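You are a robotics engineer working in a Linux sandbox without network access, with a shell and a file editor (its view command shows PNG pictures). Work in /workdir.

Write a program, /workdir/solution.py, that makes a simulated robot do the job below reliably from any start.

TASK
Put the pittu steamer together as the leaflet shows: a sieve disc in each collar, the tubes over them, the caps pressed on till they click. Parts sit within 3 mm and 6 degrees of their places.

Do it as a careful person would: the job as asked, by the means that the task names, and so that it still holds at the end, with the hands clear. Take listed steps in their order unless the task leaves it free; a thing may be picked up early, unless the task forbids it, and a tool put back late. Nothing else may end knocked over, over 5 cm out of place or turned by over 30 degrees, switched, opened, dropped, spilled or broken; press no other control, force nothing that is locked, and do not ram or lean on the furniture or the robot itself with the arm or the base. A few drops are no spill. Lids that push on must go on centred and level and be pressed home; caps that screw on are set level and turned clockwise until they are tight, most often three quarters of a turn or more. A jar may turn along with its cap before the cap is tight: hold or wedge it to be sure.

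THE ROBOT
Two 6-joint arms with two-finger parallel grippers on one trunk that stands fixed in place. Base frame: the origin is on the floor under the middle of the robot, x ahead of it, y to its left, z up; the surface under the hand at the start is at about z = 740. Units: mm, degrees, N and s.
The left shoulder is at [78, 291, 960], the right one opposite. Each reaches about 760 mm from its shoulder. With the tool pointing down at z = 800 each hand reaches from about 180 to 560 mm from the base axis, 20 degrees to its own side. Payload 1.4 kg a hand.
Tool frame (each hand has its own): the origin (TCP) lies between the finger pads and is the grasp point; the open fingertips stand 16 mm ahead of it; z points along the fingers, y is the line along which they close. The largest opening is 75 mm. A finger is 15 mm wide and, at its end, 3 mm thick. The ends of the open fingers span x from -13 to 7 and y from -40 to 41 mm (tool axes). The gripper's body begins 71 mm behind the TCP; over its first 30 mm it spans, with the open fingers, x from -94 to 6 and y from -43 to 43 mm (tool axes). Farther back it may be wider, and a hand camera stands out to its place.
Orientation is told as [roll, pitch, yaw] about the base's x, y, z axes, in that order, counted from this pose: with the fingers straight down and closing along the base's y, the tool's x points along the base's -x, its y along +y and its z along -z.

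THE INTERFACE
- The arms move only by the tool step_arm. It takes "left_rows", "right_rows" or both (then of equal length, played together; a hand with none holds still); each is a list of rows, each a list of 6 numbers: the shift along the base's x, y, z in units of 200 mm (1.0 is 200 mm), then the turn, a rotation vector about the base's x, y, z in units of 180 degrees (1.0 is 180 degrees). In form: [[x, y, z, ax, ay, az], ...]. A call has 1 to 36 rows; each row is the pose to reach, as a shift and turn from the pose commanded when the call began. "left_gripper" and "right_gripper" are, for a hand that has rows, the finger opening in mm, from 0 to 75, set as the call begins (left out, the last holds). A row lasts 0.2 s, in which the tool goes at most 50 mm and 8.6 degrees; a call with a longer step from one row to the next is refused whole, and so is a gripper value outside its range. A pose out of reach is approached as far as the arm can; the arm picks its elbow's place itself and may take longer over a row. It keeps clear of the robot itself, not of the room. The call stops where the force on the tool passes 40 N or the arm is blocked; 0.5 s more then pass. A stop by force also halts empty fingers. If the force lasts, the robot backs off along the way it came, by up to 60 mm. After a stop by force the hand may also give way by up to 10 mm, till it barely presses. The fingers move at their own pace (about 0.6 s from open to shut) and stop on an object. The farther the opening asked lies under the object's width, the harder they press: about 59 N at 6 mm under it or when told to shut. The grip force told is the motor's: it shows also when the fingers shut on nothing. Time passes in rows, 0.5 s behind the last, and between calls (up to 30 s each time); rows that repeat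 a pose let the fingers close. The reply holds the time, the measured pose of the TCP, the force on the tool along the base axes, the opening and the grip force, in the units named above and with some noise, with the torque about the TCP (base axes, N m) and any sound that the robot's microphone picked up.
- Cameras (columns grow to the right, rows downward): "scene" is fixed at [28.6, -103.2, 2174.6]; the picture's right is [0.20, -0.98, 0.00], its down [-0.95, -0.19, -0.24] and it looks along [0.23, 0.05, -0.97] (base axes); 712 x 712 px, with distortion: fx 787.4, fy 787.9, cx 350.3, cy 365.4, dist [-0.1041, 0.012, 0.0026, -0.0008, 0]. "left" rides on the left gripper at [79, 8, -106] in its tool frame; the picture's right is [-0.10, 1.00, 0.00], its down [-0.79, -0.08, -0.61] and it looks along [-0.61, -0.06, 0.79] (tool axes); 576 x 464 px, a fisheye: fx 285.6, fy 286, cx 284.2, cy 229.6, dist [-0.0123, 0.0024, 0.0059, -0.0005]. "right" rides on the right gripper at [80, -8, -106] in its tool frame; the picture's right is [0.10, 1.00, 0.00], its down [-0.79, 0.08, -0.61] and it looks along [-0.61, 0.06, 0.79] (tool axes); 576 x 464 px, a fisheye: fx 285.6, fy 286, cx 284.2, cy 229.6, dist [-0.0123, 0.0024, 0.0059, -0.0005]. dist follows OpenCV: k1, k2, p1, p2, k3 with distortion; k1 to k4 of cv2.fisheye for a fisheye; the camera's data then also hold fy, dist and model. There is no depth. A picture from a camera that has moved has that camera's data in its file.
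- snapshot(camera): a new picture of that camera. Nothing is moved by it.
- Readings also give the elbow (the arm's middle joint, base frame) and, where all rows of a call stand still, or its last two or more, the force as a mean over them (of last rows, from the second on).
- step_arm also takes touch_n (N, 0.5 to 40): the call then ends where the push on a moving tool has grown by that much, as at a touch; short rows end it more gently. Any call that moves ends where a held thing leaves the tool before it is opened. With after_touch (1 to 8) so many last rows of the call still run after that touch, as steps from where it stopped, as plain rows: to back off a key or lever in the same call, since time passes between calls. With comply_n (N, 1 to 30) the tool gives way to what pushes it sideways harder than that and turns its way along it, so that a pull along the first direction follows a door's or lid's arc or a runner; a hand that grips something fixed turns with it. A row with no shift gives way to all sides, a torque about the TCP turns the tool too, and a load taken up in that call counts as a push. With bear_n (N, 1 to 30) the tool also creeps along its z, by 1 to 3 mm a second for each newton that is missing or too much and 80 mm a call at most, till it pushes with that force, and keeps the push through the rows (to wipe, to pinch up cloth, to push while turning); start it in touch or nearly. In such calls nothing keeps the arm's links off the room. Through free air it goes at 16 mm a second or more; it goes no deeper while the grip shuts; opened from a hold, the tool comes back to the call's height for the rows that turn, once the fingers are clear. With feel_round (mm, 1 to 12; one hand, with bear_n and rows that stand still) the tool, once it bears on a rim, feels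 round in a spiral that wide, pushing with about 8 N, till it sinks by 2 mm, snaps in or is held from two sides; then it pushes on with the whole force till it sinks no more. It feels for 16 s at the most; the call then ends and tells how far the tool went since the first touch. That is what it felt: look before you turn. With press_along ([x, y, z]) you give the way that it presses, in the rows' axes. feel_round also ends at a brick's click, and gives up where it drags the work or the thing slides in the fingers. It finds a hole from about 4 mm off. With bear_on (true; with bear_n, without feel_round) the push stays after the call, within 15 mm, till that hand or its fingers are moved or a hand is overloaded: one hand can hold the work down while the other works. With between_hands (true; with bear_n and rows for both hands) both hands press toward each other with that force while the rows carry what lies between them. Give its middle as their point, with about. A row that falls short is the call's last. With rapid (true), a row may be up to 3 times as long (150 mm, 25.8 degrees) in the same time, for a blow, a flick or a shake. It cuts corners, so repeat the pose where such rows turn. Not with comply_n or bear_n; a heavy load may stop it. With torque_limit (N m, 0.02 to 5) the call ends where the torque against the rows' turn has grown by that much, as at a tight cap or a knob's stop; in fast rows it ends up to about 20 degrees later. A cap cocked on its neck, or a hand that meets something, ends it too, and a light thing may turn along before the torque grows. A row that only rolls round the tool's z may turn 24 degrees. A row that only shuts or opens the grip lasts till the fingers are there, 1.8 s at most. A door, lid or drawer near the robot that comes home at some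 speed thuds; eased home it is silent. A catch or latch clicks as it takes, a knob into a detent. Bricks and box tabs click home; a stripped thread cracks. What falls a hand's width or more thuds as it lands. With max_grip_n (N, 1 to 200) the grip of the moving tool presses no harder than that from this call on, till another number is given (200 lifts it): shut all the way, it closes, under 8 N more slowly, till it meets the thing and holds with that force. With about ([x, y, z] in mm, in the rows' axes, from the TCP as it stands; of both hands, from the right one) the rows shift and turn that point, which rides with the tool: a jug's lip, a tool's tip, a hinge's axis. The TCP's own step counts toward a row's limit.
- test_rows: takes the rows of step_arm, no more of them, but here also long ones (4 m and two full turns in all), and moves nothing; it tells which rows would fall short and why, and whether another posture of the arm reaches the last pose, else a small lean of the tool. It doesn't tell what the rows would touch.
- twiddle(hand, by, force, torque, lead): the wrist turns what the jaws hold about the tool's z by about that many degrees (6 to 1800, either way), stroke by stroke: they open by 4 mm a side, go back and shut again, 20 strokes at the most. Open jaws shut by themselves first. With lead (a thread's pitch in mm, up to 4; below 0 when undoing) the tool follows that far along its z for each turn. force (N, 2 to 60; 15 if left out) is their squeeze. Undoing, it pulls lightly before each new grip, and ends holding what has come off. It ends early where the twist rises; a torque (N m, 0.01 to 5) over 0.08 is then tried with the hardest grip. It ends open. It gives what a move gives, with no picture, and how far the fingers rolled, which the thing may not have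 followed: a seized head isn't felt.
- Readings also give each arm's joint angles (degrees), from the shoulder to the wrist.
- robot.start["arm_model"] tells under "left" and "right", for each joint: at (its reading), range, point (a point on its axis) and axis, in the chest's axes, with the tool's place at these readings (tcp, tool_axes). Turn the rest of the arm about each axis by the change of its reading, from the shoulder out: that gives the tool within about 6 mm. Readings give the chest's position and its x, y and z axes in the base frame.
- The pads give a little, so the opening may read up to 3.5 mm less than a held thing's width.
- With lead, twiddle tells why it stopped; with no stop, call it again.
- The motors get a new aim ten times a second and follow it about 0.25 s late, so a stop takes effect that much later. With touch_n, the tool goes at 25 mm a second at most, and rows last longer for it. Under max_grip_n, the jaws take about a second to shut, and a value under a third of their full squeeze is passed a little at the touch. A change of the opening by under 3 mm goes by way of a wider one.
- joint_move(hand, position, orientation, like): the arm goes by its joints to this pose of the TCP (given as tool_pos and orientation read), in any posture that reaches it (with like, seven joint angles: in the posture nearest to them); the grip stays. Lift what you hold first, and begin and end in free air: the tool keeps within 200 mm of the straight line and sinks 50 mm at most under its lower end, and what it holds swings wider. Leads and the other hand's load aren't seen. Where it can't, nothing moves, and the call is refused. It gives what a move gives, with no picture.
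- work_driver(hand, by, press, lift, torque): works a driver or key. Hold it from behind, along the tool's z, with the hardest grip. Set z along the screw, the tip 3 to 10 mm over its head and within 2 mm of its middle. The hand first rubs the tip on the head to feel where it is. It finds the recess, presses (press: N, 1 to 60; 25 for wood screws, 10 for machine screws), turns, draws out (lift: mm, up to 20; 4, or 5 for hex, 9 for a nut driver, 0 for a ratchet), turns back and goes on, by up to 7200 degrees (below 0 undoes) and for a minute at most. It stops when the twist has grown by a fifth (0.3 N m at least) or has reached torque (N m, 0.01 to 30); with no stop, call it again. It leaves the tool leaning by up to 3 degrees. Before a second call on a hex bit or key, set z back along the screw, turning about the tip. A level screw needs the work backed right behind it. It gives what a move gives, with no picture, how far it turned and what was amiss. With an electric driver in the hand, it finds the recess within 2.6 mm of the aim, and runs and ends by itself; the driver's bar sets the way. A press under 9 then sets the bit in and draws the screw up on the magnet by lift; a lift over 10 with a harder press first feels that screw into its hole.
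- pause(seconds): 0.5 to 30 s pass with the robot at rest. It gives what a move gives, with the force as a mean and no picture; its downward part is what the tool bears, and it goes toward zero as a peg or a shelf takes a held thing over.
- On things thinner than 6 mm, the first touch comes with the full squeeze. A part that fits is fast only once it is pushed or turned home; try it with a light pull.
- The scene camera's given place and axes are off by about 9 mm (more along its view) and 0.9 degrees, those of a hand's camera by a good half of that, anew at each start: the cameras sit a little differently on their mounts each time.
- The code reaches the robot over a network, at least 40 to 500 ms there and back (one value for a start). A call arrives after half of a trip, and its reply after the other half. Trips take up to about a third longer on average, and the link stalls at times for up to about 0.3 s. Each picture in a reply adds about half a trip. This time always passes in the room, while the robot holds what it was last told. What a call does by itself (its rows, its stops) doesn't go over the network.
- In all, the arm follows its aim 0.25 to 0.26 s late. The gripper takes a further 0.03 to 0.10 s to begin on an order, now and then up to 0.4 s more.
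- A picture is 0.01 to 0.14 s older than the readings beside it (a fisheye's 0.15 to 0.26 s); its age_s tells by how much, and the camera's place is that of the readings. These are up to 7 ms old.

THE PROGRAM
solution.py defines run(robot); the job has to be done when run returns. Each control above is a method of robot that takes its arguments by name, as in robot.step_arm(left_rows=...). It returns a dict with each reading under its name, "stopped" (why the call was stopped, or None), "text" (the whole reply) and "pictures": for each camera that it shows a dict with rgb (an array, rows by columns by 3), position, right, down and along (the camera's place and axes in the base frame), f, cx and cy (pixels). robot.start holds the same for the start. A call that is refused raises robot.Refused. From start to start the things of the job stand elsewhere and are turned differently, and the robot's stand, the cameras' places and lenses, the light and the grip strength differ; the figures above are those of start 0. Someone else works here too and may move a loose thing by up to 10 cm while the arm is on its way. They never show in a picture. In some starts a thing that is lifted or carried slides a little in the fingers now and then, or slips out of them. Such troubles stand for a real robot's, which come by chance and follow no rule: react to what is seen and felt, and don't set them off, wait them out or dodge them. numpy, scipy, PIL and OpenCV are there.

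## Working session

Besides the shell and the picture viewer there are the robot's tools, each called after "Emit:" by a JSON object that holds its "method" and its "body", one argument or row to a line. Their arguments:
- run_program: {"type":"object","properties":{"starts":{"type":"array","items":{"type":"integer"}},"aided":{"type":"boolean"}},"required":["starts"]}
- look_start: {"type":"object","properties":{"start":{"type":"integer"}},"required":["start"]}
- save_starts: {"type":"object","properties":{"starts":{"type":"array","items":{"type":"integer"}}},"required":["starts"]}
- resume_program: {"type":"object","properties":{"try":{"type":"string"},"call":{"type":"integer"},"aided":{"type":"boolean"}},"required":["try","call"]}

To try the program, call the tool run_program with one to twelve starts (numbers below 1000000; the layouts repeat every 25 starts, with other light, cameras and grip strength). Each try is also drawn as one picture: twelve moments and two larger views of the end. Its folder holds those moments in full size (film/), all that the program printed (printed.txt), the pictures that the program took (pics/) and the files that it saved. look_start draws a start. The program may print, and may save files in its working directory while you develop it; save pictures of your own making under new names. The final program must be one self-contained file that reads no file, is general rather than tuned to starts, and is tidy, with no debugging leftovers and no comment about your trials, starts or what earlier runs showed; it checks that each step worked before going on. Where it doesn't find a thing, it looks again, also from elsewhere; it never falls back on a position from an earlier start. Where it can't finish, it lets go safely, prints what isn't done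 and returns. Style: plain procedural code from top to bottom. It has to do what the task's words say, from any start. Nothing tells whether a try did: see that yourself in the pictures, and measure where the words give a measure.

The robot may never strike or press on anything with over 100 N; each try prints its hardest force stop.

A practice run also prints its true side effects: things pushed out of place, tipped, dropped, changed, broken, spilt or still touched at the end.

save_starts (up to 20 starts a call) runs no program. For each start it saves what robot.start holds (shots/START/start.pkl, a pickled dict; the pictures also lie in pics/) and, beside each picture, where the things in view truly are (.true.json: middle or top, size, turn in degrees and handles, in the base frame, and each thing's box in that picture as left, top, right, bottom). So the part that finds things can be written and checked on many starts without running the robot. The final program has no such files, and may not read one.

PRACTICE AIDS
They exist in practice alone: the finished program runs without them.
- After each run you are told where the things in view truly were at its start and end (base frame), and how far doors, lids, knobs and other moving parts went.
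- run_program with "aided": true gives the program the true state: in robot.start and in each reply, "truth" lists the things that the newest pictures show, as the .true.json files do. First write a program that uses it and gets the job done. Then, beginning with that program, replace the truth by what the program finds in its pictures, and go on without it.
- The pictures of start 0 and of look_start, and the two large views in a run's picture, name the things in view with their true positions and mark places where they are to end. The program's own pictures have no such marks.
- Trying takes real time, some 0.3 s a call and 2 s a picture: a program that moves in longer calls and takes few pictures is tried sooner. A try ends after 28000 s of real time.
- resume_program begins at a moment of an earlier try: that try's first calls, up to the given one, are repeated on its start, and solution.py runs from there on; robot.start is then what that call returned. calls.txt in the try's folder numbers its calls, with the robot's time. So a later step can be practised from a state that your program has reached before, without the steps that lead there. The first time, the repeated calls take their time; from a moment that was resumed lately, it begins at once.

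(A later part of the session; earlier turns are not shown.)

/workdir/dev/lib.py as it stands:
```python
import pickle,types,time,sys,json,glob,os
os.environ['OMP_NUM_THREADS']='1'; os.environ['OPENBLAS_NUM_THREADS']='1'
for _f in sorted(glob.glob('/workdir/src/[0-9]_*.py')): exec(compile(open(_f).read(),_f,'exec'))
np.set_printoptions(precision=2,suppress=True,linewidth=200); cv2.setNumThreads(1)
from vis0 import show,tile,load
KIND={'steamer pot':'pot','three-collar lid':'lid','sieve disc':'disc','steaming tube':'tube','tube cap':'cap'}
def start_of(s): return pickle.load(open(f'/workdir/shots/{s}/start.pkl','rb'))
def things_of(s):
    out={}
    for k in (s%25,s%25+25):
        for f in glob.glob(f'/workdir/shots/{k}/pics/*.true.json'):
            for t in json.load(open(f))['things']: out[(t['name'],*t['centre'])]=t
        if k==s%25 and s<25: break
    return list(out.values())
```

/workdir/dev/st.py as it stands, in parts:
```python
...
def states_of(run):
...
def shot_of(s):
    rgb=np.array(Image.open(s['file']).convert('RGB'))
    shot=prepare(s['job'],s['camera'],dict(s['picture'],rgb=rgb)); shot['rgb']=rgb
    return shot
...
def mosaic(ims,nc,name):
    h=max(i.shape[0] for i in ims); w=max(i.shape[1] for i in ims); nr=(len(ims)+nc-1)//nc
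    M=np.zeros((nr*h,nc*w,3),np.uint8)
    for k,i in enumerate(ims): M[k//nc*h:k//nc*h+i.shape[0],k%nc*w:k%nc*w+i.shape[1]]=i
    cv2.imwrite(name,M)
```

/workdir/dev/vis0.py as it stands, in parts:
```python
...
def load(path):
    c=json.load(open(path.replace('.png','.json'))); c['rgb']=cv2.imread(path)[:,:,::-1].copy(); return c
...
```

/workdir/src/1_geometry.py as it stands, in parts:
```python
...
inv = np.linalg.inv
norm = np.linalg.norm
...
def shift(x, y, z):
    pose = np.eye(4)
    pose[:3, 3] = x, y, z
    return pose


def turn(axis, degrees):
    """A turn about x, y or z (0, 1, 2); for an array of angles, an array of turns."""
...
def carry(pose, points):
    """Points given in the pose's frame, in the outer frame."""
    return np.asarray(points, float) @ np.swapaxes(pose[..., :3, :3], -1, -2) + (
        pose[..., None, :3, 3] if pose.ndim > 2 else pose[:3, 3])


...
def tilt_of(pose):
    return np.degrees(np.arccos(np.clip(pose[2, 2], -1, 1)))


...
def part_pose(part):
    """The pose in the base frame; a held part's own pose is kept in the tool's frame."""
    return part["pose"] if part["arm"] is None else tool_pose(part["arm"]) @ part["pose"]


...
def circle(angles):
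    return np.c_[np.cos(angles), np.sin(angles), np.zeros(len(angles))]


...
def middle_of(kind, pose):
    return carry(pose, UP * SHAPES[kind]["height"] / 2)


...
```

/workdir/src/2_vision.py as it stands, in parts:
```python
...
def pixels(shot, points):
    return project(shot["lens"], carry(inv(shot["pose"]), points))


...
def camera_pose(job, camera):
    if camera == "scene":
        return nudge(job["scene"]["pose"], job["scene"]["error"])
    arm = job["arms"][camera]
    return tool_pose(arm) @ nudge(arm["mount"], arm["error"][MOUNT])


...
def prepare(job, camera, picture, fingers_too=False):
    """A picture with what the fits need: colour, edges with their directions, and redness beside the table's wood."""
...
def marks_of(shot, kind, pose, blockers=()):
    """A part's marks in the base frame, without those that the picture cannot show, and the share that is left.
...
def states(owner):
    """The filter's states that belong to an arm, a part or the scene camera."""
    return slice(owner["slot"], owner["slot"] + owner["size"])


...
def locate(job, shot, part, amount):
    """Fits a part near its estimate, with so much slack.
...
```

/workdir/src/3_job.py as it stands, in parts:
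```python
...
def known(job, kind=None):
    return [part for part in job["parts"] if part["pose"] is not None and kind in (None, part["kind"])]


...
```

View /tmp/a.png

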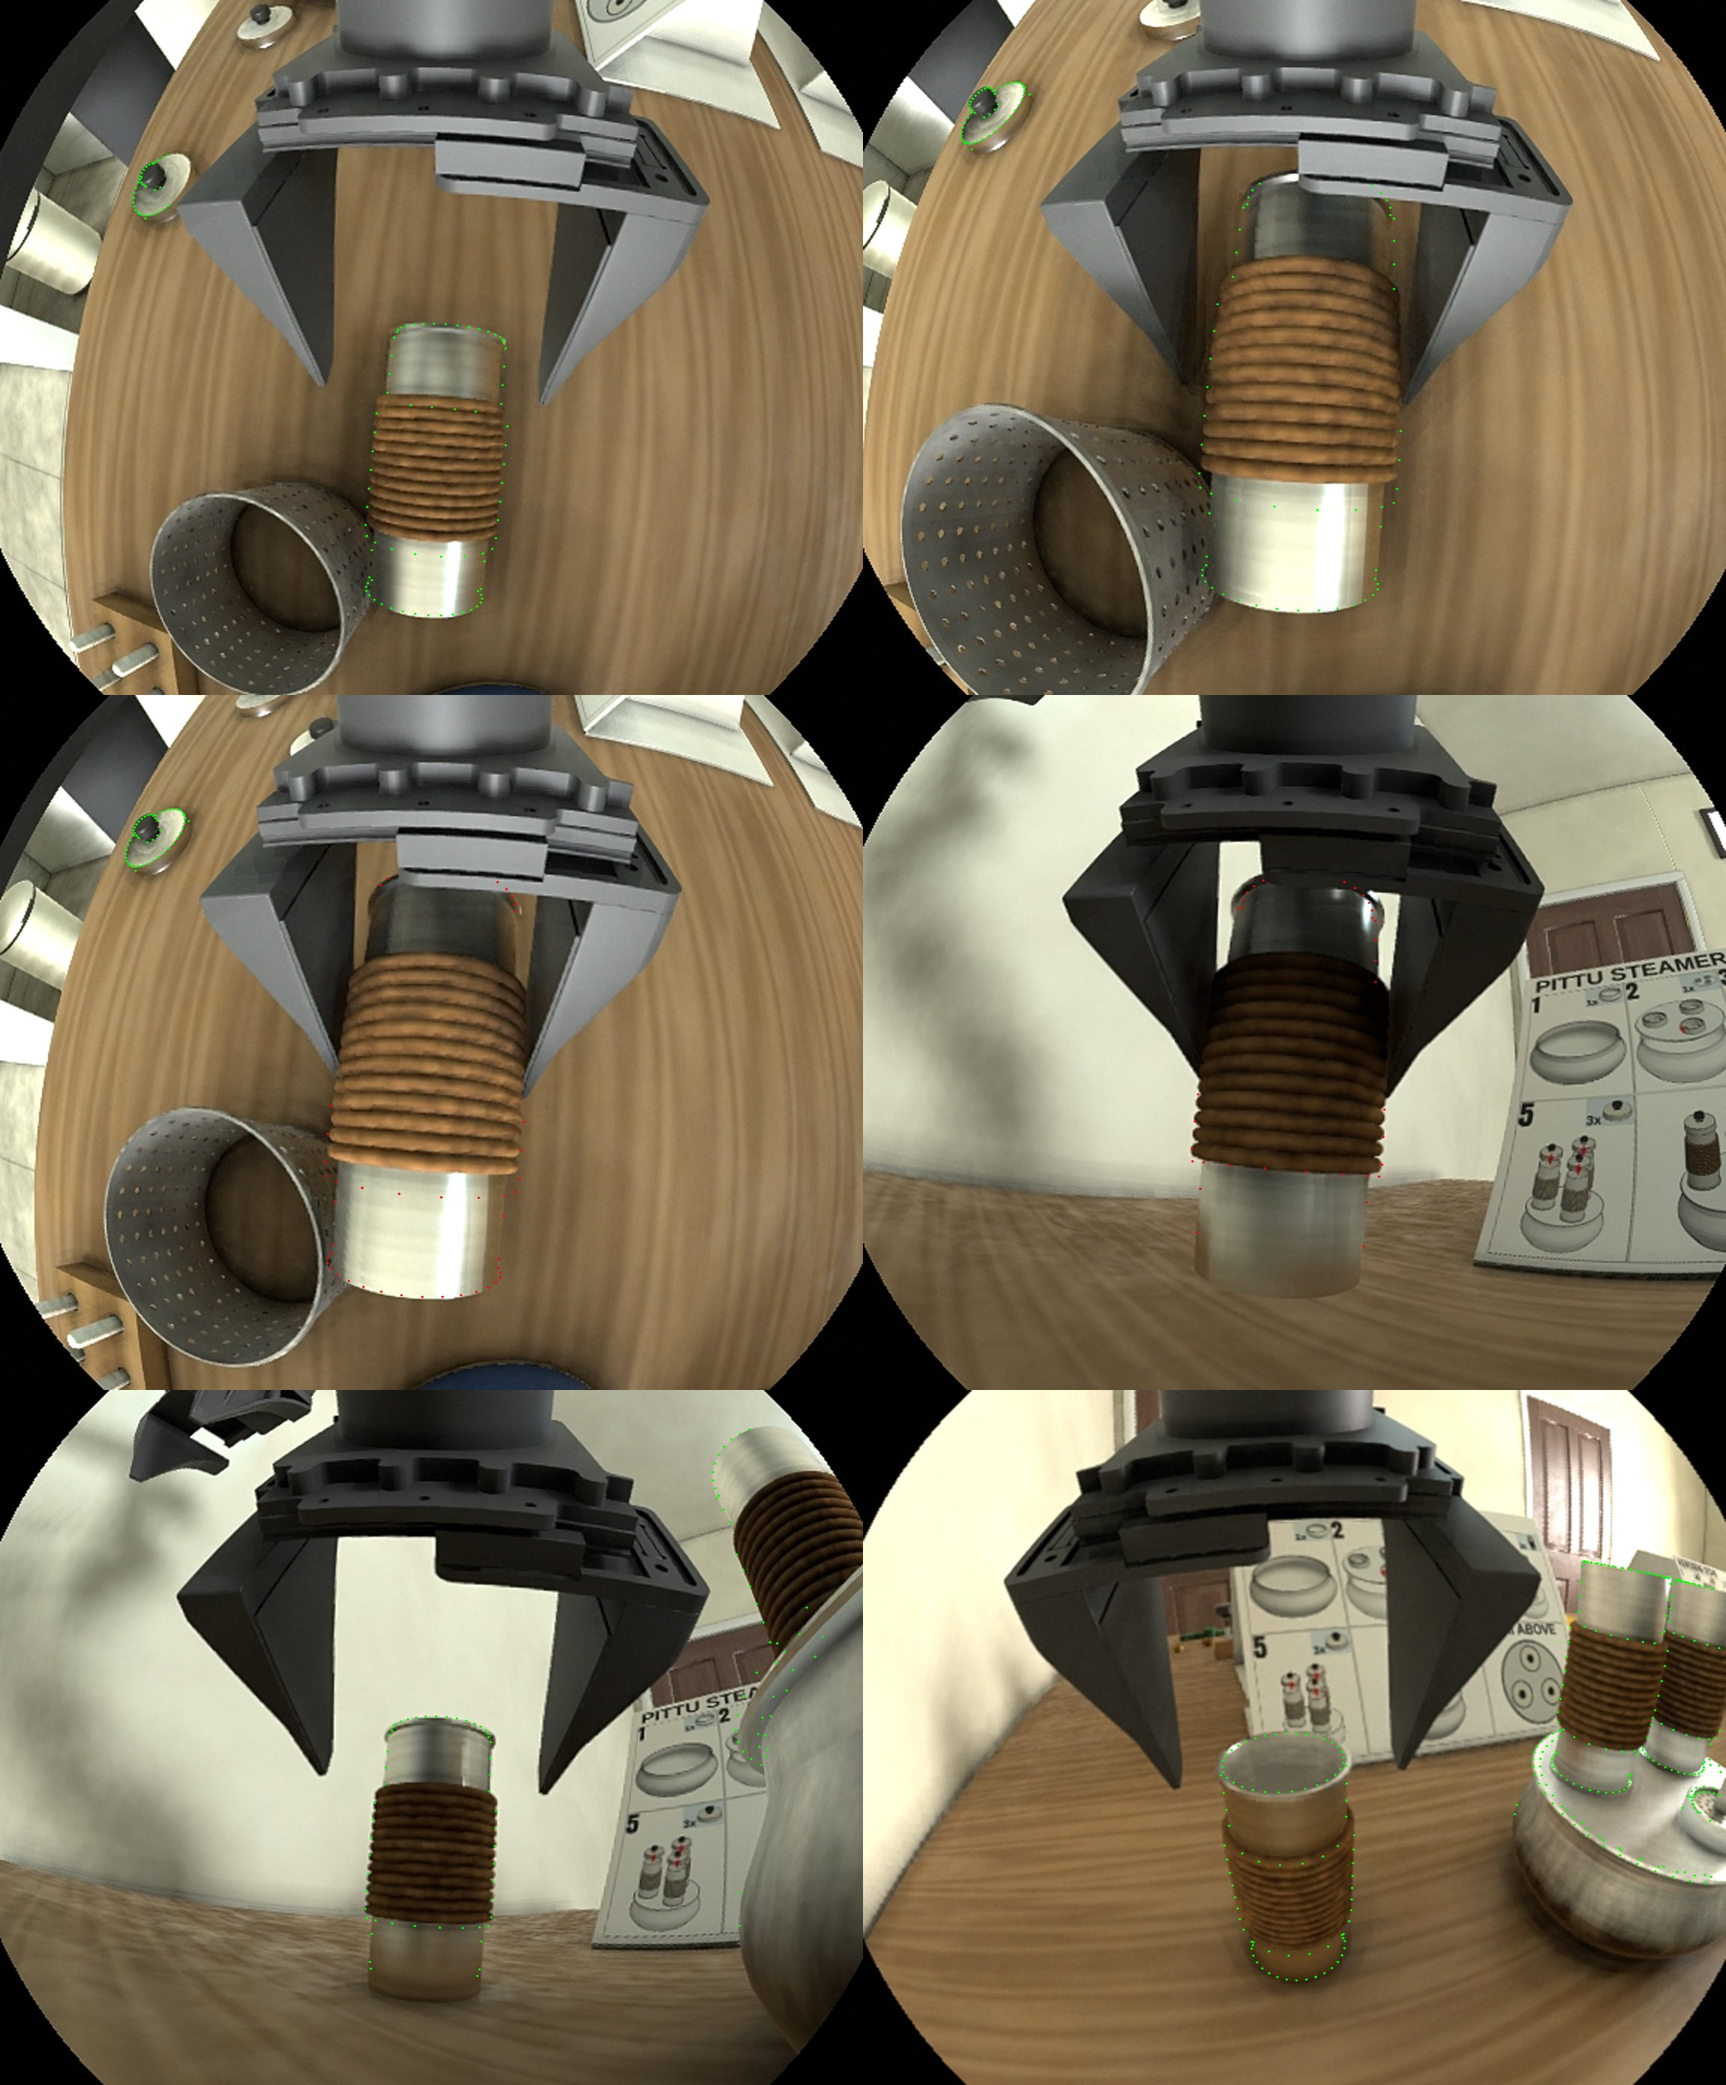

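```bash
cd /workdir/dev; cat devhead.py devtail.py; head -40 x5.py x6.py x7.py | cut -c1-200
cat > k4.py <<'E'
from st import *
import sys
FLIP=shift(0,0,125)@turn(1,180.0)
for run in sys.argv[1:]:
    print('==',run)
    for s in states_of(run):
        job=s['job']
        tubes=[p for p in known(job,'tube') if not p['done'] and (p['hunts'] or run.startswith('028'))]
        if not tubes or s['camera']=='scene': continue
        shot=None
        for p in tubes:
            cam=camera_pose(job,s['camera'])
            d=norm(middle_of('tube',part_pose(p))-cam[:3,3])
            if d>330: continue
            shot=shot or shot_of(s)
            job['random']=np.random.default_rng(0)
            a=locate(job,shot,p,2.5); qa=p.get('quality'); p['quality']=None
            old=p['pose']; p['pose']=old@FLIP
            b=locate(job,shot,p,2.5); qb=p.get('quality'); p['pose']=old
            if a is not None or b is not None: print(s['n'],s.get('call'),s['camera'],'held' if p['arm'] else '    ','d',round(d),'tilt',round(tilt_of(part_pose(p))),'same',qa and round(qa,2),'flip',qb and round(qb,2))
        if s['n']>140: break
E
python k4.py 029_start42728 023_start601 024_start620 > /tmp/k4a.txt 2>&1 & python k4.py 019_start1 019_start10 019_start13 019_start5 028_start1017 > /tmp/k4b.txt 2>&1; wait; cat /tmp/k4a.txt /tmp/k4b.txt
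```

```text
import pickle, time
np.set_printoptions(precision=2, suppress=True, linewidth=220)
cv2.setNumThreads(1)
_LOG = dict(file=None, rec=None)
def log(*a, level=1):
    if level > 3: return
    if _LOG["file"] is None: _LOG["file"] = open("dev.txt", "w")
    rec = _LOG["rec"]
    print(f"[{len(rec.log) if rec else 0} {rec.last.get('t', 0) if rec else 0:.0f}]", *a, file=_LOG["file"], flush=True)
class Rec:
    def __init__(s, robot): s.r = robot; s.start = robot.start; s.Refused = robot.Refused; s.log = []; s.last = robot.start; s.truth = robot.start.get("truth")
    def __getattr__(s, n):
        def f(**k):
            r = getattr(s.r, n)(**k)
            s.log.append((n, k, {a: (b if a != 'pictures' else {c: {x: y for x, y in p.items() if x != 'rgb'} for c, p in b.items()}) for a, b in r.items()}))
            if 'left_tool_pos' in r: s.last = r
            if n == 'snapshot': s.truth = r.get("truth")
            return r
        return f
_NAMES = {'steamer pot': 'pot', 'three-collar lid': 'lid', 'sieve disc': 'disc', 'steaming tube': 'tube', 'tube cap': 'cap'}
def truth_of(part):
    T = [t for t in (_LOG["rec"].truth or []) if _NAMES.get(t["name"]) == part["kind"]]
    if not T or part["pose"] is None: return None
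    m = carry(part_pose(part), UP * SHAPES[part["kind"]]["height"] / 2)
    t = min(T, key=lambda t: norm(m - t["centre"]))
    return t["centre"][:2], t.get("foot_top_z"), t.get("tilt")
def overlay(job, shot, name=None):
    im = np.clip(shot["rgb"][:, :, ::-1] * (100 / np.median(shot["rgb"])), 0, 255).astype(np.uint8)
    im = cv2.resize(im, None, fx=2, fy=2, interpolation=cv2.INTER_CUBIC)
    shot["pose"] = camera_pose(job, shot["camera"])
    for part in known(job):
        marks = marks_of(shot, part["kind"], part_pose(part), blockers_of(job, part))[0]
        for u in pixels(shot, marks[marks[:, 7] == 0, :3]):
            cv2.circle(im, (int((u[0] * 2 + .5) * 8), int((u[1] * 2 + .5) * 8)), 8, (0, 255, 0) if part["arm"] is None else (0, 0, 255), -1, cv2.LINE_AA, 3)
    if shot["camera"] != "scene": im = im[::-1, ::-1]
    cv2.imwrite(f"o{len(_LOG['rec'].log):03d}.jpg", im, [cv2.IMWRITE_JPEG_QUALITY, 85])
def dump_map(job):
    wood, other, clutter = job["dbg"]
    np.savez_compressed("maps.npz", room=job["room"], floor=job["floor"], inside=job["inside"], clutter=job["clutter"])
    im = np.dstack([other * 120, wood * 160, clutter * 255]).astype(np.uint8); im[(job["floor"] > 0) & (job["floor"] < 4.1)] = 255
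    im = cv2.resize(im, None, fx=2, fy=2, interpolation=cv2.INTER_NEAREST)
    for p in known(job):
        c = (part_pose(p)[:2, 3] - AREA_CORNER) / CELL * 2
        cv2.circle(im, (int(c[1]), int(c[0])), int(SHAPES[p["kind"]]["radius"] / 2), (0, 255, 255), 1)
    cv2.imwrite("map.png", im[::-1, ::-1])
def err_of(part):
    T = [t for t in (_LOG["rec"].truth or []) if _NAMES.get(t["name"]) == part["kind"]]
    if not T or part["pose"] is None: return ""
    m = carry(part_pose(part), UP * SHAPES[part["kind"]]["height"] / 2)
    t = min(T, key=lambda t: norm(m - t["centre"]))
    return " (%.0f %.0f %.0f t%d)" % (*(m - t["centre"]), t["tilt"])
def report(job, shot, first):
    out = []
    for p in [*first] + [p for p in known(job) if p not in first and p.get("seen") is False]:
        if p["pose"] is None: out.append(p["kind"] + " gone"); continue
        if p.get("seen") is None: out.append(p["kind"] + " ?"); continue
        out.append(f"{p['kind']}{'*' if p['arm'] else ''}{'' if p['seen'] else ' MISSED'} q{p['quality']:.2f} s{p.get('surprise', 0):.0f}" + (f" t{tilt_of(part_pose(p)):.1f}" if p['arm'] else "") + err_of(p))
    log("  look", shot["camera"][0], " | ".join(out))
    overlay(job, shot)
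def log_plan(p):
    if p["cost"] == np.inf: log("PLAN none"); return
    log("PLAN", p["part"]["kind"], part_pose(p["part"])[:2, 3].round(), "->", seat_place(p["seat"]).round(), p["arm"]["hand"], "lean", p["lean"], "yaw", round(p["yaw"]), "cost", round(p["cost"]), round(p["strain"]))

import copy, sys
_observe = observe; _STATES = []
def observe(job, camera, first=()):
    state, first2 = copy.deepcopy(({k: v for k, v in job.items() if k not in ('robot', 'room', 'floor', 'dbg', 'inside', 'clutter')}, list(first)))
    for arm in state['arms'].values(): arm.pop('reply', None)
    rec = _LOG["rec"]
    shot = _observe(job, camera, first)
    with open("states.pks", "ab") as f:
        pickle.dump(dict(i=len(rec.log), job=state, first=first2, camera=camera, caller=sys._getframe(1).f_code.co_name, line=sys._getframe(1).f_lineno,
                     n=sum(e[0] == 'snapshot' for e in rec.log) - 1, picture=rec.log[-1][2]['pictures'][camera], truth=rec.truth), f)
    return shot
_run = run
def run(robot):
    rec = _LOG["rec"] = Rec(robot)
    pickle.dump({a: (b if a != 'pictures' else {c: {x: y for x, y in p.items() if x != 'rgb'} for c, p in b.items()}) for a, b in robot.start.items()}, open("start.pkl", "wb"))
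    try:
        _run(rec)
    except Exception:
        import traceback; log(traceback.format_exc()); raise
    finally:
        pickle.dump(rec.log, open("log.pkl", "wb")); log("cpu", time.process_time())
==> x5.py <==

# experiment: tip parts over on the table, or drop them on the lid, and take pictures
def truths(job, kind):
    job["robot"].snapshot(camera="scene")
    return [t for t in _LOG["rec"].truth if _NAMES.get(t["name"]) == kind]
def close_views(job, point):
    for hand, arm in job["arms"].items():
        for lean, back in ((20, 110), (35, 70)):
            pose = aim(point, bearing_of(hand, point), lean) @ shift(0, 0, -back)
            j = joints_for(arm, pose)
            if j is not None and clearance(job, arm, j[None], 75)[0] > 20 and travel(job, arm, pose, 75):
                observe(job, hand)
        park(job)
def tube_drops(job, rng):
    site = known(job, "pot")[0]["pose"][:2, 3]
    for n in range(12):
        take_stock(job)
        if not loose(job, "tube"): return
        plan = cheapest(plan_aside(job, p, site) for p in loose(job, "tube"))
        if plan is NO_PLAN or not pick(job, plan): continue
        arm, part, spot = plan["arm"], plan["part"], seat_place(plan["seat"])
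        h, tip, a = rng.choice([110, 160, 210]), (0, 2, 4, 6, 9, 12)[n // 2], rng.uniform(0, 360)
        pose = shift(*(spot + UP * h)) @ turn(2, a) @ turn(1, float(tip)) @ turn(2, -a) @ tool_over(arm, (0, 0, 0), plan["yaw"])
        ok = travel(job, arm, pose); set_jaws(job, arm, 75); give_up(part); park(job)
        log("DROPPED", ok, h, tip, spot.round(), [(t["centre"], t["tilt"]) for t in truths(job, "tube")])
        if any(t["tilt"] > 30 for t in truths(job, "tube")):
            for t in truths(job, "tube"):
                if t["tilt"] > 30: close_views(job, np.array(t["centre"], float))
            return
def assemble(job):
    global give_up
    rng = np.random.default_rng(int(abs(job["robot"].start["left_tool_pos"][0]) * 10))
    mode = min(MODES, key=lambda m: norm(np.array(m[0]) - job["robot"].start["left_tool_pos"]))[1]; on_lid = mode == "lid"
    if mode == "tube": return tube_drops(job, rng)
    if mode == "flip":
        for g in GRIPS:
            if g["kind"] in ("cap", "disc"): g["leans"] = (45, 52)
    while on_lid and not seated(job, "lid"):
        take_stock(job); plan = plan_next(job, "lid"); log_plan(plan)
        pick(job, plan) and place(job, plan)

==> x6.py <==

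# experiment: tip parts over on the table and let the program put them right; then drop some on the steamer
def truths(job, kind):
    job["robot"].snapshot(camera="scene")
    return [t for t in _LOG["rec"].truth if _NAMES.get(t["name"]) == kind]
def knock(job, rng, kind):
    site = known(job, "pot")[0]["pose"][:2, 3]
    for attempt in range(3):
        take_stock(job)
        keep = [(g, g["leans"]) for g in GRIPS]
        for g in GRIPS:
            if g["kind"] in ("cap", "disc") and "tips" not in g: g["leans"] = (45, 52)
        plan = cheapest(plan_aside(job, p, site) for p in loose(job, kind) if not astray(p))
        for g, l in keep: g["leans"] = l
        if plan is NO_PLAN or not pick(job, plan): continue
        arm, part, spot = plan["arm"], plan["part"], seat_place(plan["seat"])
        best = None
        for k in range(1500):
            a = rng.uniform(0, 360); tip = rng.uniform(60, 90) if kind == "tube" else rng.uniform(115, 150)
            h = rng.uniform(5, 30) if kind == "tube" else rng.uniform(20, 110)
            pose = shift(*(spot + UP * h)) @ turn(2, a) @ resting(kind, 0, tip) @ turn(2, -a) @ tool_over(arm, (0, 0, 0), rng.uniform(-180, 180))
            j = joints_for(arm, pose)
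            if j is not None and (best is None or h < best[0]) and clearance(job, arm, j[None], 75)[0] > 10:
                best = h, pose
                if kind == "tube": break
        ok = best is not None and travel(job, arm, best[1])
        if not ok:
            place(job, plan); continue
        set_jaws(job, arm, 75); give_up(part); part["hunts"] = []; part["failed"] = []
        slide(job, arm, [tool_pose(arm) @ shift(0, 0, -50)]); park(job)
        T = [t for t in truths(job, kind) if t["tilt"] > 30]
        log("DROPPED", kind, round(best[0]), spot.round(), [(t["centre"], t["tilt"], t["yaw"]) for t in T])
        if T: return part
def recover(job, part):
    for n in range(6):
        take_stock(job)
        if part["pose"] is not None and part["arm"] is None and not astray(part): break
        if part["pose"] is None: continue
        plan = plan_next(job, "lid"); log_plan(plan)
        if plan is NO_PLAN or plan["part"] is not part: break

==> x7.py <==

# experiment: the fingers open by themselves now and then while something is carried
_glide, _send, _SLIP = glide, send, dict(armed=False, rng=None, n=0)
def glide(job, arm, waypoints, speed=40.0, opening=None, free=True):
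    _SLIP["armed"] = free and arm["held"] is not None and arm["opening"] > EMPTY and speed > 12
    try: return _glide(job, arm, waypoints, speed, opening, free)
    finally: _SLIP["armed"] = False
def send(job, arm, commands, opening=None):
    if _SLIP["rng"] is None: _SLIP["rng"] = np.random.default_rng(int(abs(job["robot"].start["left_tool_pos"][0]) * 10))
    rng, armed = _SLIP["rng"], _SLIP["armed"]; _SLIP["armed"] = False
    if armed and len(commands) > 9 and _SLIP["n"] < 3 and rng.random() < (0.14 if len(commands) > 14 else 0.05):
        _SLIP["n"] += 1
        cut = rng.integers(4, len(commands) - 3)
        _send(job, arm, commands[:cut], opening)
        part = arm["held"]; where = part_pose(part)[:3, 3]
        _send(job, arm, [arm["command"]] * 2, min(arm["opening"] + 22, 75))
        _send(job, arm, [arm["command"]] * 4, 0)
        take_command(job, arm, at_ease(arm))
        job["robot"].snapshot(camera="scene")
        log("DROPPED", part["kind"], "from", where.round(), "opening", arm["opening"], [(t["centre"], t["tilt"]) for t in _LOG["rec"].truth or [] if _NAMES.get(t["name"]) == part["kind"]])
        return "slipped"
    return _send(job, arm, commands, opening)
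== 029_start42728
70 None right      d 201 tilt 90 same 0.42 flip 0.53
71 None right      d 134 tilt 89 same 0.29 flip 0.61
72 None right held d 136 tilt 88 same 0.3 flip 0.58
73 None right held d 136 tilt 1 same 0.38 flip 0.53
74 None right      d 203 tilt 0 same 0.53 flip 0.56
83 None left      d 215 tilt 0 same 0.68 flip 0.62
84 None left      d 141 tilt 0 same 0.64 flip 0.61
85 None left held d 141 tilt 0 same 0.64 flip 0.57
86 None left held d 140 tilt 0 same 0.65 flip 0.55
87 None left held d 141 tilt 0 same 0.66 flip 0.61
== 023_start601
Traceback (most recent call last):
  File "/workdir/dev/k4.py", line 6, in <module>
    for s in states_of(run):
             ~~~~~~~~~^^^^^
  File "/workdir/dev/st.py", line 17, in states_of
    s['run']=run; s['file']=files[s['n']]; s['job'].update(maps); yield s
                            ~~~~~^^^^^^^^
IndexError: list index out of range
== 019_start1
Traceback (most recent call last):
  File "/workdir/dev/k4.py", line 6, in <module>
    for s in states_of(run):
             ~~~~~~~~~^^^^^
  File "/workdir/dev/st.py", line 17, in states_of
    s['run']=run; s['file']=files[s['n']]; s['job'].update(maps); yield s
                            ~~~~~^^^^^^^^
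IndexError: list index out of range
```

```bash
cd /workdir; df -h . | tail -1; for d in runs/*; do n=$(ls $d/pics 2>/dev/null | grep -c png); echo -n "$(basename $d):$n "; done; echo; grep -l "DROPPED tube\|DROPPED.*" runs/*/dev.txt | head -50 | tr '\n' ' '
```

```text
/dev/vda        252G  7.6G   74G  10% /
004_start0:0 005_start0:0 005_start1:0 006_start3:0 007_start3:0 008_start12:0 008_start17:0 008_start23:0 008_start3:0 008_start4:0 008_start8:0 009_start0:0 009_start3:0 010_start12:0 010_start13:0 010_start17:0 010_start3:0 011_start17:0 012_start13:0 012_start17:0 012_start5:0 013_start12:0 013_start14:0 013_start22:0 013_start4:0 013_start6:0 014_start10:0 014_start11:0 014_start15:0 014_start16:0 014_start18:0 014_start19:0 014_start2:0 014_start20:0 014_start7:0 014_start9:0 015_start10:0 015_start101:0 015_start103:0 015_start105:0 015_start108:0 015_start11:0 015_start19:0 015_start2:0 015_start21:0 015_start24:0 016_start12:0 016_start13:0 016_start17:0 017_start12:0 017_start13:0 017_start17:0 017_start23:0 017_start3:0 017_start8:0 018_start201:0 018_start202:0 018_start203:0 018_start205:0 018_start208:0 018_start210:0 018_start211:0 018_start213:0 018_start217:0 018_start219:0 018_start221:0 018_start224:0 019_start1:0 019_start10:0 019_start13:0 019_start17:0 019_start5:0 019_start8:0 020_start300:0 020_start304:0 020_start306:0 020_start307:0 020_start309:0 020_start312:0 020_start314:0 020_start315:0 020_start316:0 020_start318:0 020_start320:0 020_start324:0 021_start101:0 021_start103:0 021_start19:0 021_start2:0 021_start22:0 021_start316:0 021_start414:0 021_start418:0 021_start423:0 021_start441:0 021_start446:0 021_start9:0 022_start500:0 022_start501:0 022_start502:0 022_start503:0 022_start504:0 022_start505:0 022_start506:0 022_start507:0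 022_start508:0 022_start509:0 022_start510:0 022_start511:0 023_start600:0 023_start601:0 023_start602:0 023_start603:0 023_start604:0 023_start605:0 023_start606:0 023_start607:0 023_start608:0 023_start609:0 023_start610:0 023_start611:0 024_start612:0 024_start613:0 024_start614:0 024_start615:0 024_start616:0 024_start617:0 024_start618:0 024_start619:0 024_start620:1 024_start621:0 024_start622:0 024_start623:0 026_start624:0 026_start627:0 026_start633:0 026_start635:0 026_start636:0 026_start639:0 026_start640:0 026_start643:0 026_start645:0 026_start646:0 026_start648:0 026_start670:0 027_start700:95 027_start701:95 027_start703:96 027_start704:99 027_start705:94 027_start706:96 027_start707:100 027_start709:109 027_start712:89 027_start713:87 027_start716:105 027_start722:105 028_start10021:106 028_start1017:96 028_start11023:96 028_start12024:106 028_start2019:102 028_start3002:100 028_start4008:94 028_start5010:107 028_start6011:101 028_start7014:108 028_start8015:100 028_start9018:114 029_start108262:87 029_start20350:95 029_start219413:89 029_start31401:94 029_start320666:103 029_start42728:398 029_start431847:108 029_start53904:100 029_start64155:103 029_start75581:97 029_start86732:100 029_start97009:106 
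runs/016_start12/dev.txt runs/016_start13/dev.txt runs/016_start17/dev.txt runs/017_start12/dev.txt runs/017_start13/dev.txt runs/017_start17/dev.txt runs/017_start23/dev.txt runs/017_start3/dev.txt runs/017_start8/dev.txt runs/019_start1/dev.txt runs/019_start10/dev.txt runs/019_start13/dev.txt runs/019_start17/dev.txt runs/019_start5/dev.txt runs/019_start8/dev.txt runs/022_start500/dev.txt runs/022_start502/dev.txt runs/022_start503/dev.txt runs/022_start504/dev.txt runs/022_start505/dev.txt runs/022_start506/dev.txt runs/022_start508/dev.txt runs/022_start509/dev.txt runs/022_start510/dev.txt runs/022_start511/dev.txt 
```

```bash
cd /workdir/dev; cat > k5.py <<'E'
# collect tube close-ups: (job, part index, camera, picture, rgb, label)
from st import *
import sys
out=[]
def states_raw(run):
    with open(f'/workdir/runs/{run}/states.pks','rb') as f:
        while True:
            try: yield pickle.load(f)
            except EOFError: return
def from_overlay(run,s):
    im=cv2.imread(f"/workdir/runs/{run}/o{s['i']:03d}.jpg")
    if im is None: return None
    im=im[::-1,::-1].copy(); f=im.astype(int)
    m=((f[...,1]-np.maximum(f[...,0],f[...,2])>25)|(f[...,2]-2.2*np.maximum(f[...,0],f[...,1])>10)).astype(np.uint8)
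    im=cv2.inpaint(im,cv2.dilate(m,np.ones((3,3),np.uint8)),2,cv2.INPAINT_NS)
    return cv2.resize(im,None,fx=.5,fy=.5,interpolation=cv2.INTER_AREA)[:,:,::-1].copy()
for d in sorted(glob.glob('/workdir/runs/02[89]_*')):
    run=os.path.basename(d)
    for s in states_of(run):
        if s['i']>345 and run.endswith('42728'): break
        if s['camera']=='scene': continue
        for p in s['first']:
            if p['kind']=='tube' and s['caller'] in('pick','deliver') or p['kind']=='tube' and p['arm'] and len(s['first'])==1:
                if p['done']: continue
                out.append(dict(run=run,i=s['i'],job=s['job'],part=p,camera=s['camera'],picture=s['picture'],rgb=np.array(Image.open(s['file']).convert('RGB')),wrong=run.endswith('42728') and bool(p['hunts'])))
for run in '019_start1 019_start10 019_start13 019_start17 019_start5 023_start601 024_start620 016_start12 016_start13 016_start17 017_start12 017_start13 017_start17 017_start23 017_start3 017_start8'.split():
    if not os.path.exists(f'/workdir/runs/{run}/states.pks'): print('no',run); continue
    for s in states_raw(run):
        if s['camera']=='scene': continue
        for p in s['first']:
            if p['kind']=='tube' and p.get('hunts') and not p['done'] and not p['arm'] and p['pose'] is not None:
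                rgb=from_overlay(run,s)
                if rgb is not None: out.append(dict(run=run,i=s['i'],job=s['job'],part=p,camera=s['camera'],picture=s['picture'],rgb=rgb,wrong=None))
print(len(out),sum(o['wrong'] is None for o in out),sum(o['wrong'] is True for o in out))
pickle.dump(out,open('/tmp/tubes.pkl','wb'))
E
time python k5.py
cat > k6.py <<'E'
from st import *
D=pickle.load(open('/tmp/tubes.pkl','rb'))
ims=[]
for o in D:
    if o['wrong'] is None:
        try:
            shot=prepare(o['job'],o['camera'],dict(o['picture'],rgb=o['rgb']))
        except Exception as e: print(o['run'],e); continue
        m=middle_of('tube',part_pose(o['part'])); d=norm(m-shot['pose'][:3,3])
        if d<170: continue
        u=pixels(shot,m[None])[0].astype(int); f=pixels(shot,part_pose(o['part'])[None,:3,3])[0].astype(int)
        im=o['rgb'][:,:,::-1].copy(); cv2.circle(im,tuple(f),3,(0,0,255),-1)
        im=cv2.getRectSubPix(im,(240,240),tuple(map(float,u)))
        im=cv2.resize(im,None,fx=1.3,fy=1.3,interpolation=cv2.INTER_CUBIC)
        cv2.putText(im,f"{o['run']} {o['i']} t{tilt_of(part_pose(o['part'])):.0f}",(2,14),0,.5,(0,255,255),1); ims.append(im)
print(len(ims)); mosaic(ims[:36],6,'/tmp/a.png')
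E
python k6.py
```

```text
304 29 8
18
real	0m19.213s
user	0m8.507s
sys	0m2.473s
```

View /tmp/a.png

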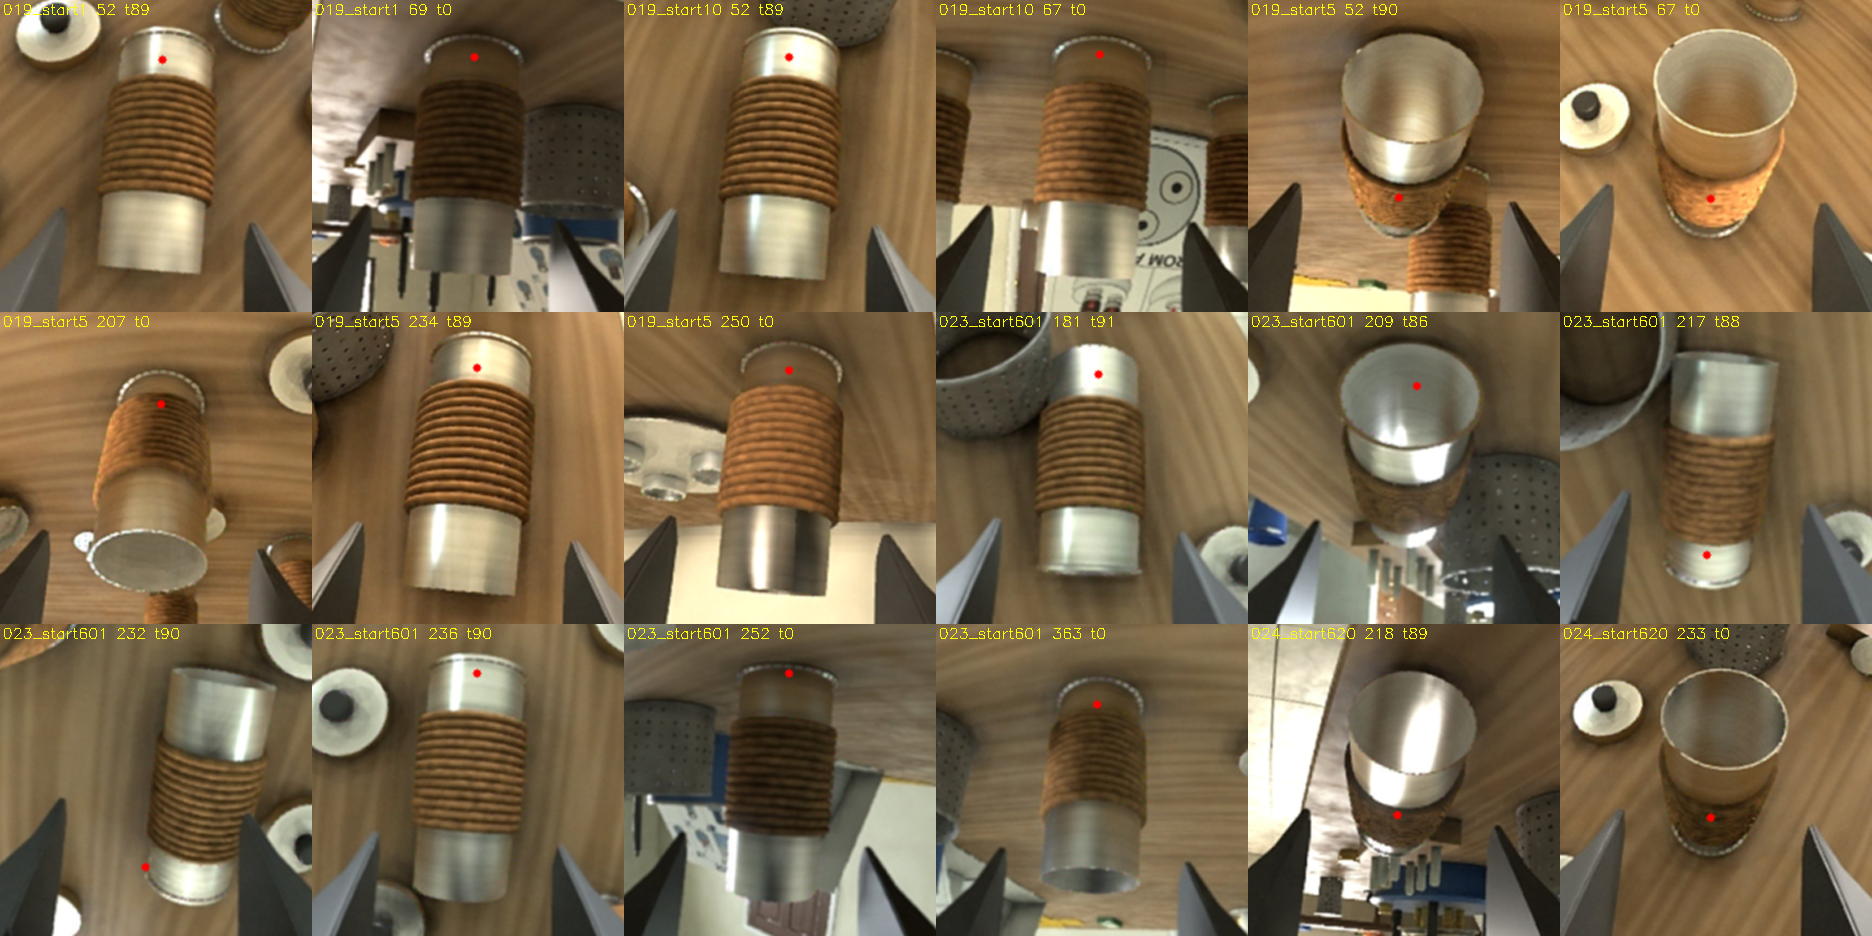

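```bash
cd /workdir/dev; cat > k7.py <<'E'
from st import *
import sys
D=pickle.load(open('/tmp/tubes.pkl','rb'))
FLIP=shift(0,0,125)@turn(1,180.0)
ims=[]
# unrolled near side of the tube and the two rims, rectified
for o in D:
    if o['wrong'] is None: o['wrong']=o['run'].endswith('601') and o['i']<200; o['old']=True
for o in [o for o in D if o['wrong']]+[o for o in D if o['run'].endswith('42728') and not o['wrong']][:4]:
    job,p=o['job'],o['part']; job['random']=np.random.default_rng(0)
    shot=prepare(job,o['camera'],dict(o['picture'],rgb=o['rgb']))
    if o['wrong']: p['pose']=p['pose']@FLIP
    fit=locate(job,shot,p,2.5)
    if not fit: continue
    pose=fit['pose']; eye=carry(inv(pose),shot['pose'][:3,3])
    u=pixels(shot,middle_of('tube',pose)[None])[0]
    k=2.2; W=300
    im=cv2.resize(cv2.getRectSubPix(o['rgb'][:,:,::-1].copy(),(200,W),tuple(map(float,u))),None,fx=k,fy=k,interpolation=cv2.INTER_CUBIC)
    im=np.clip(im*(110/np.median(im)),0,255).astype(np.uint8)
    marks=marks_of(shot,'tube',pose)[0]
    for q in pixels(shot,marks[marks[:,7]==0,:3]):
        v=((q-u+(99.5,(W-1)/2)+.5)*k-.5); cv2.circle(im,(int(v[0]*8),int(v[1]*8)),8,(0,255,0),-1,cv2.LINE_AA,3)
    im=im[::-1,::-1].copy(); cv2.putText(im,f"{o['i']} eye {norm(eye[:2]):.0f} {eye[2]:.0f} q{fit['quality']:.2f}",(2,14),0,.5,(0,255,255),1); ims.append(im)
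mosaic(ims,5,'/tmp/a.png')
E
python k7.py
```

```text
(no output)
```

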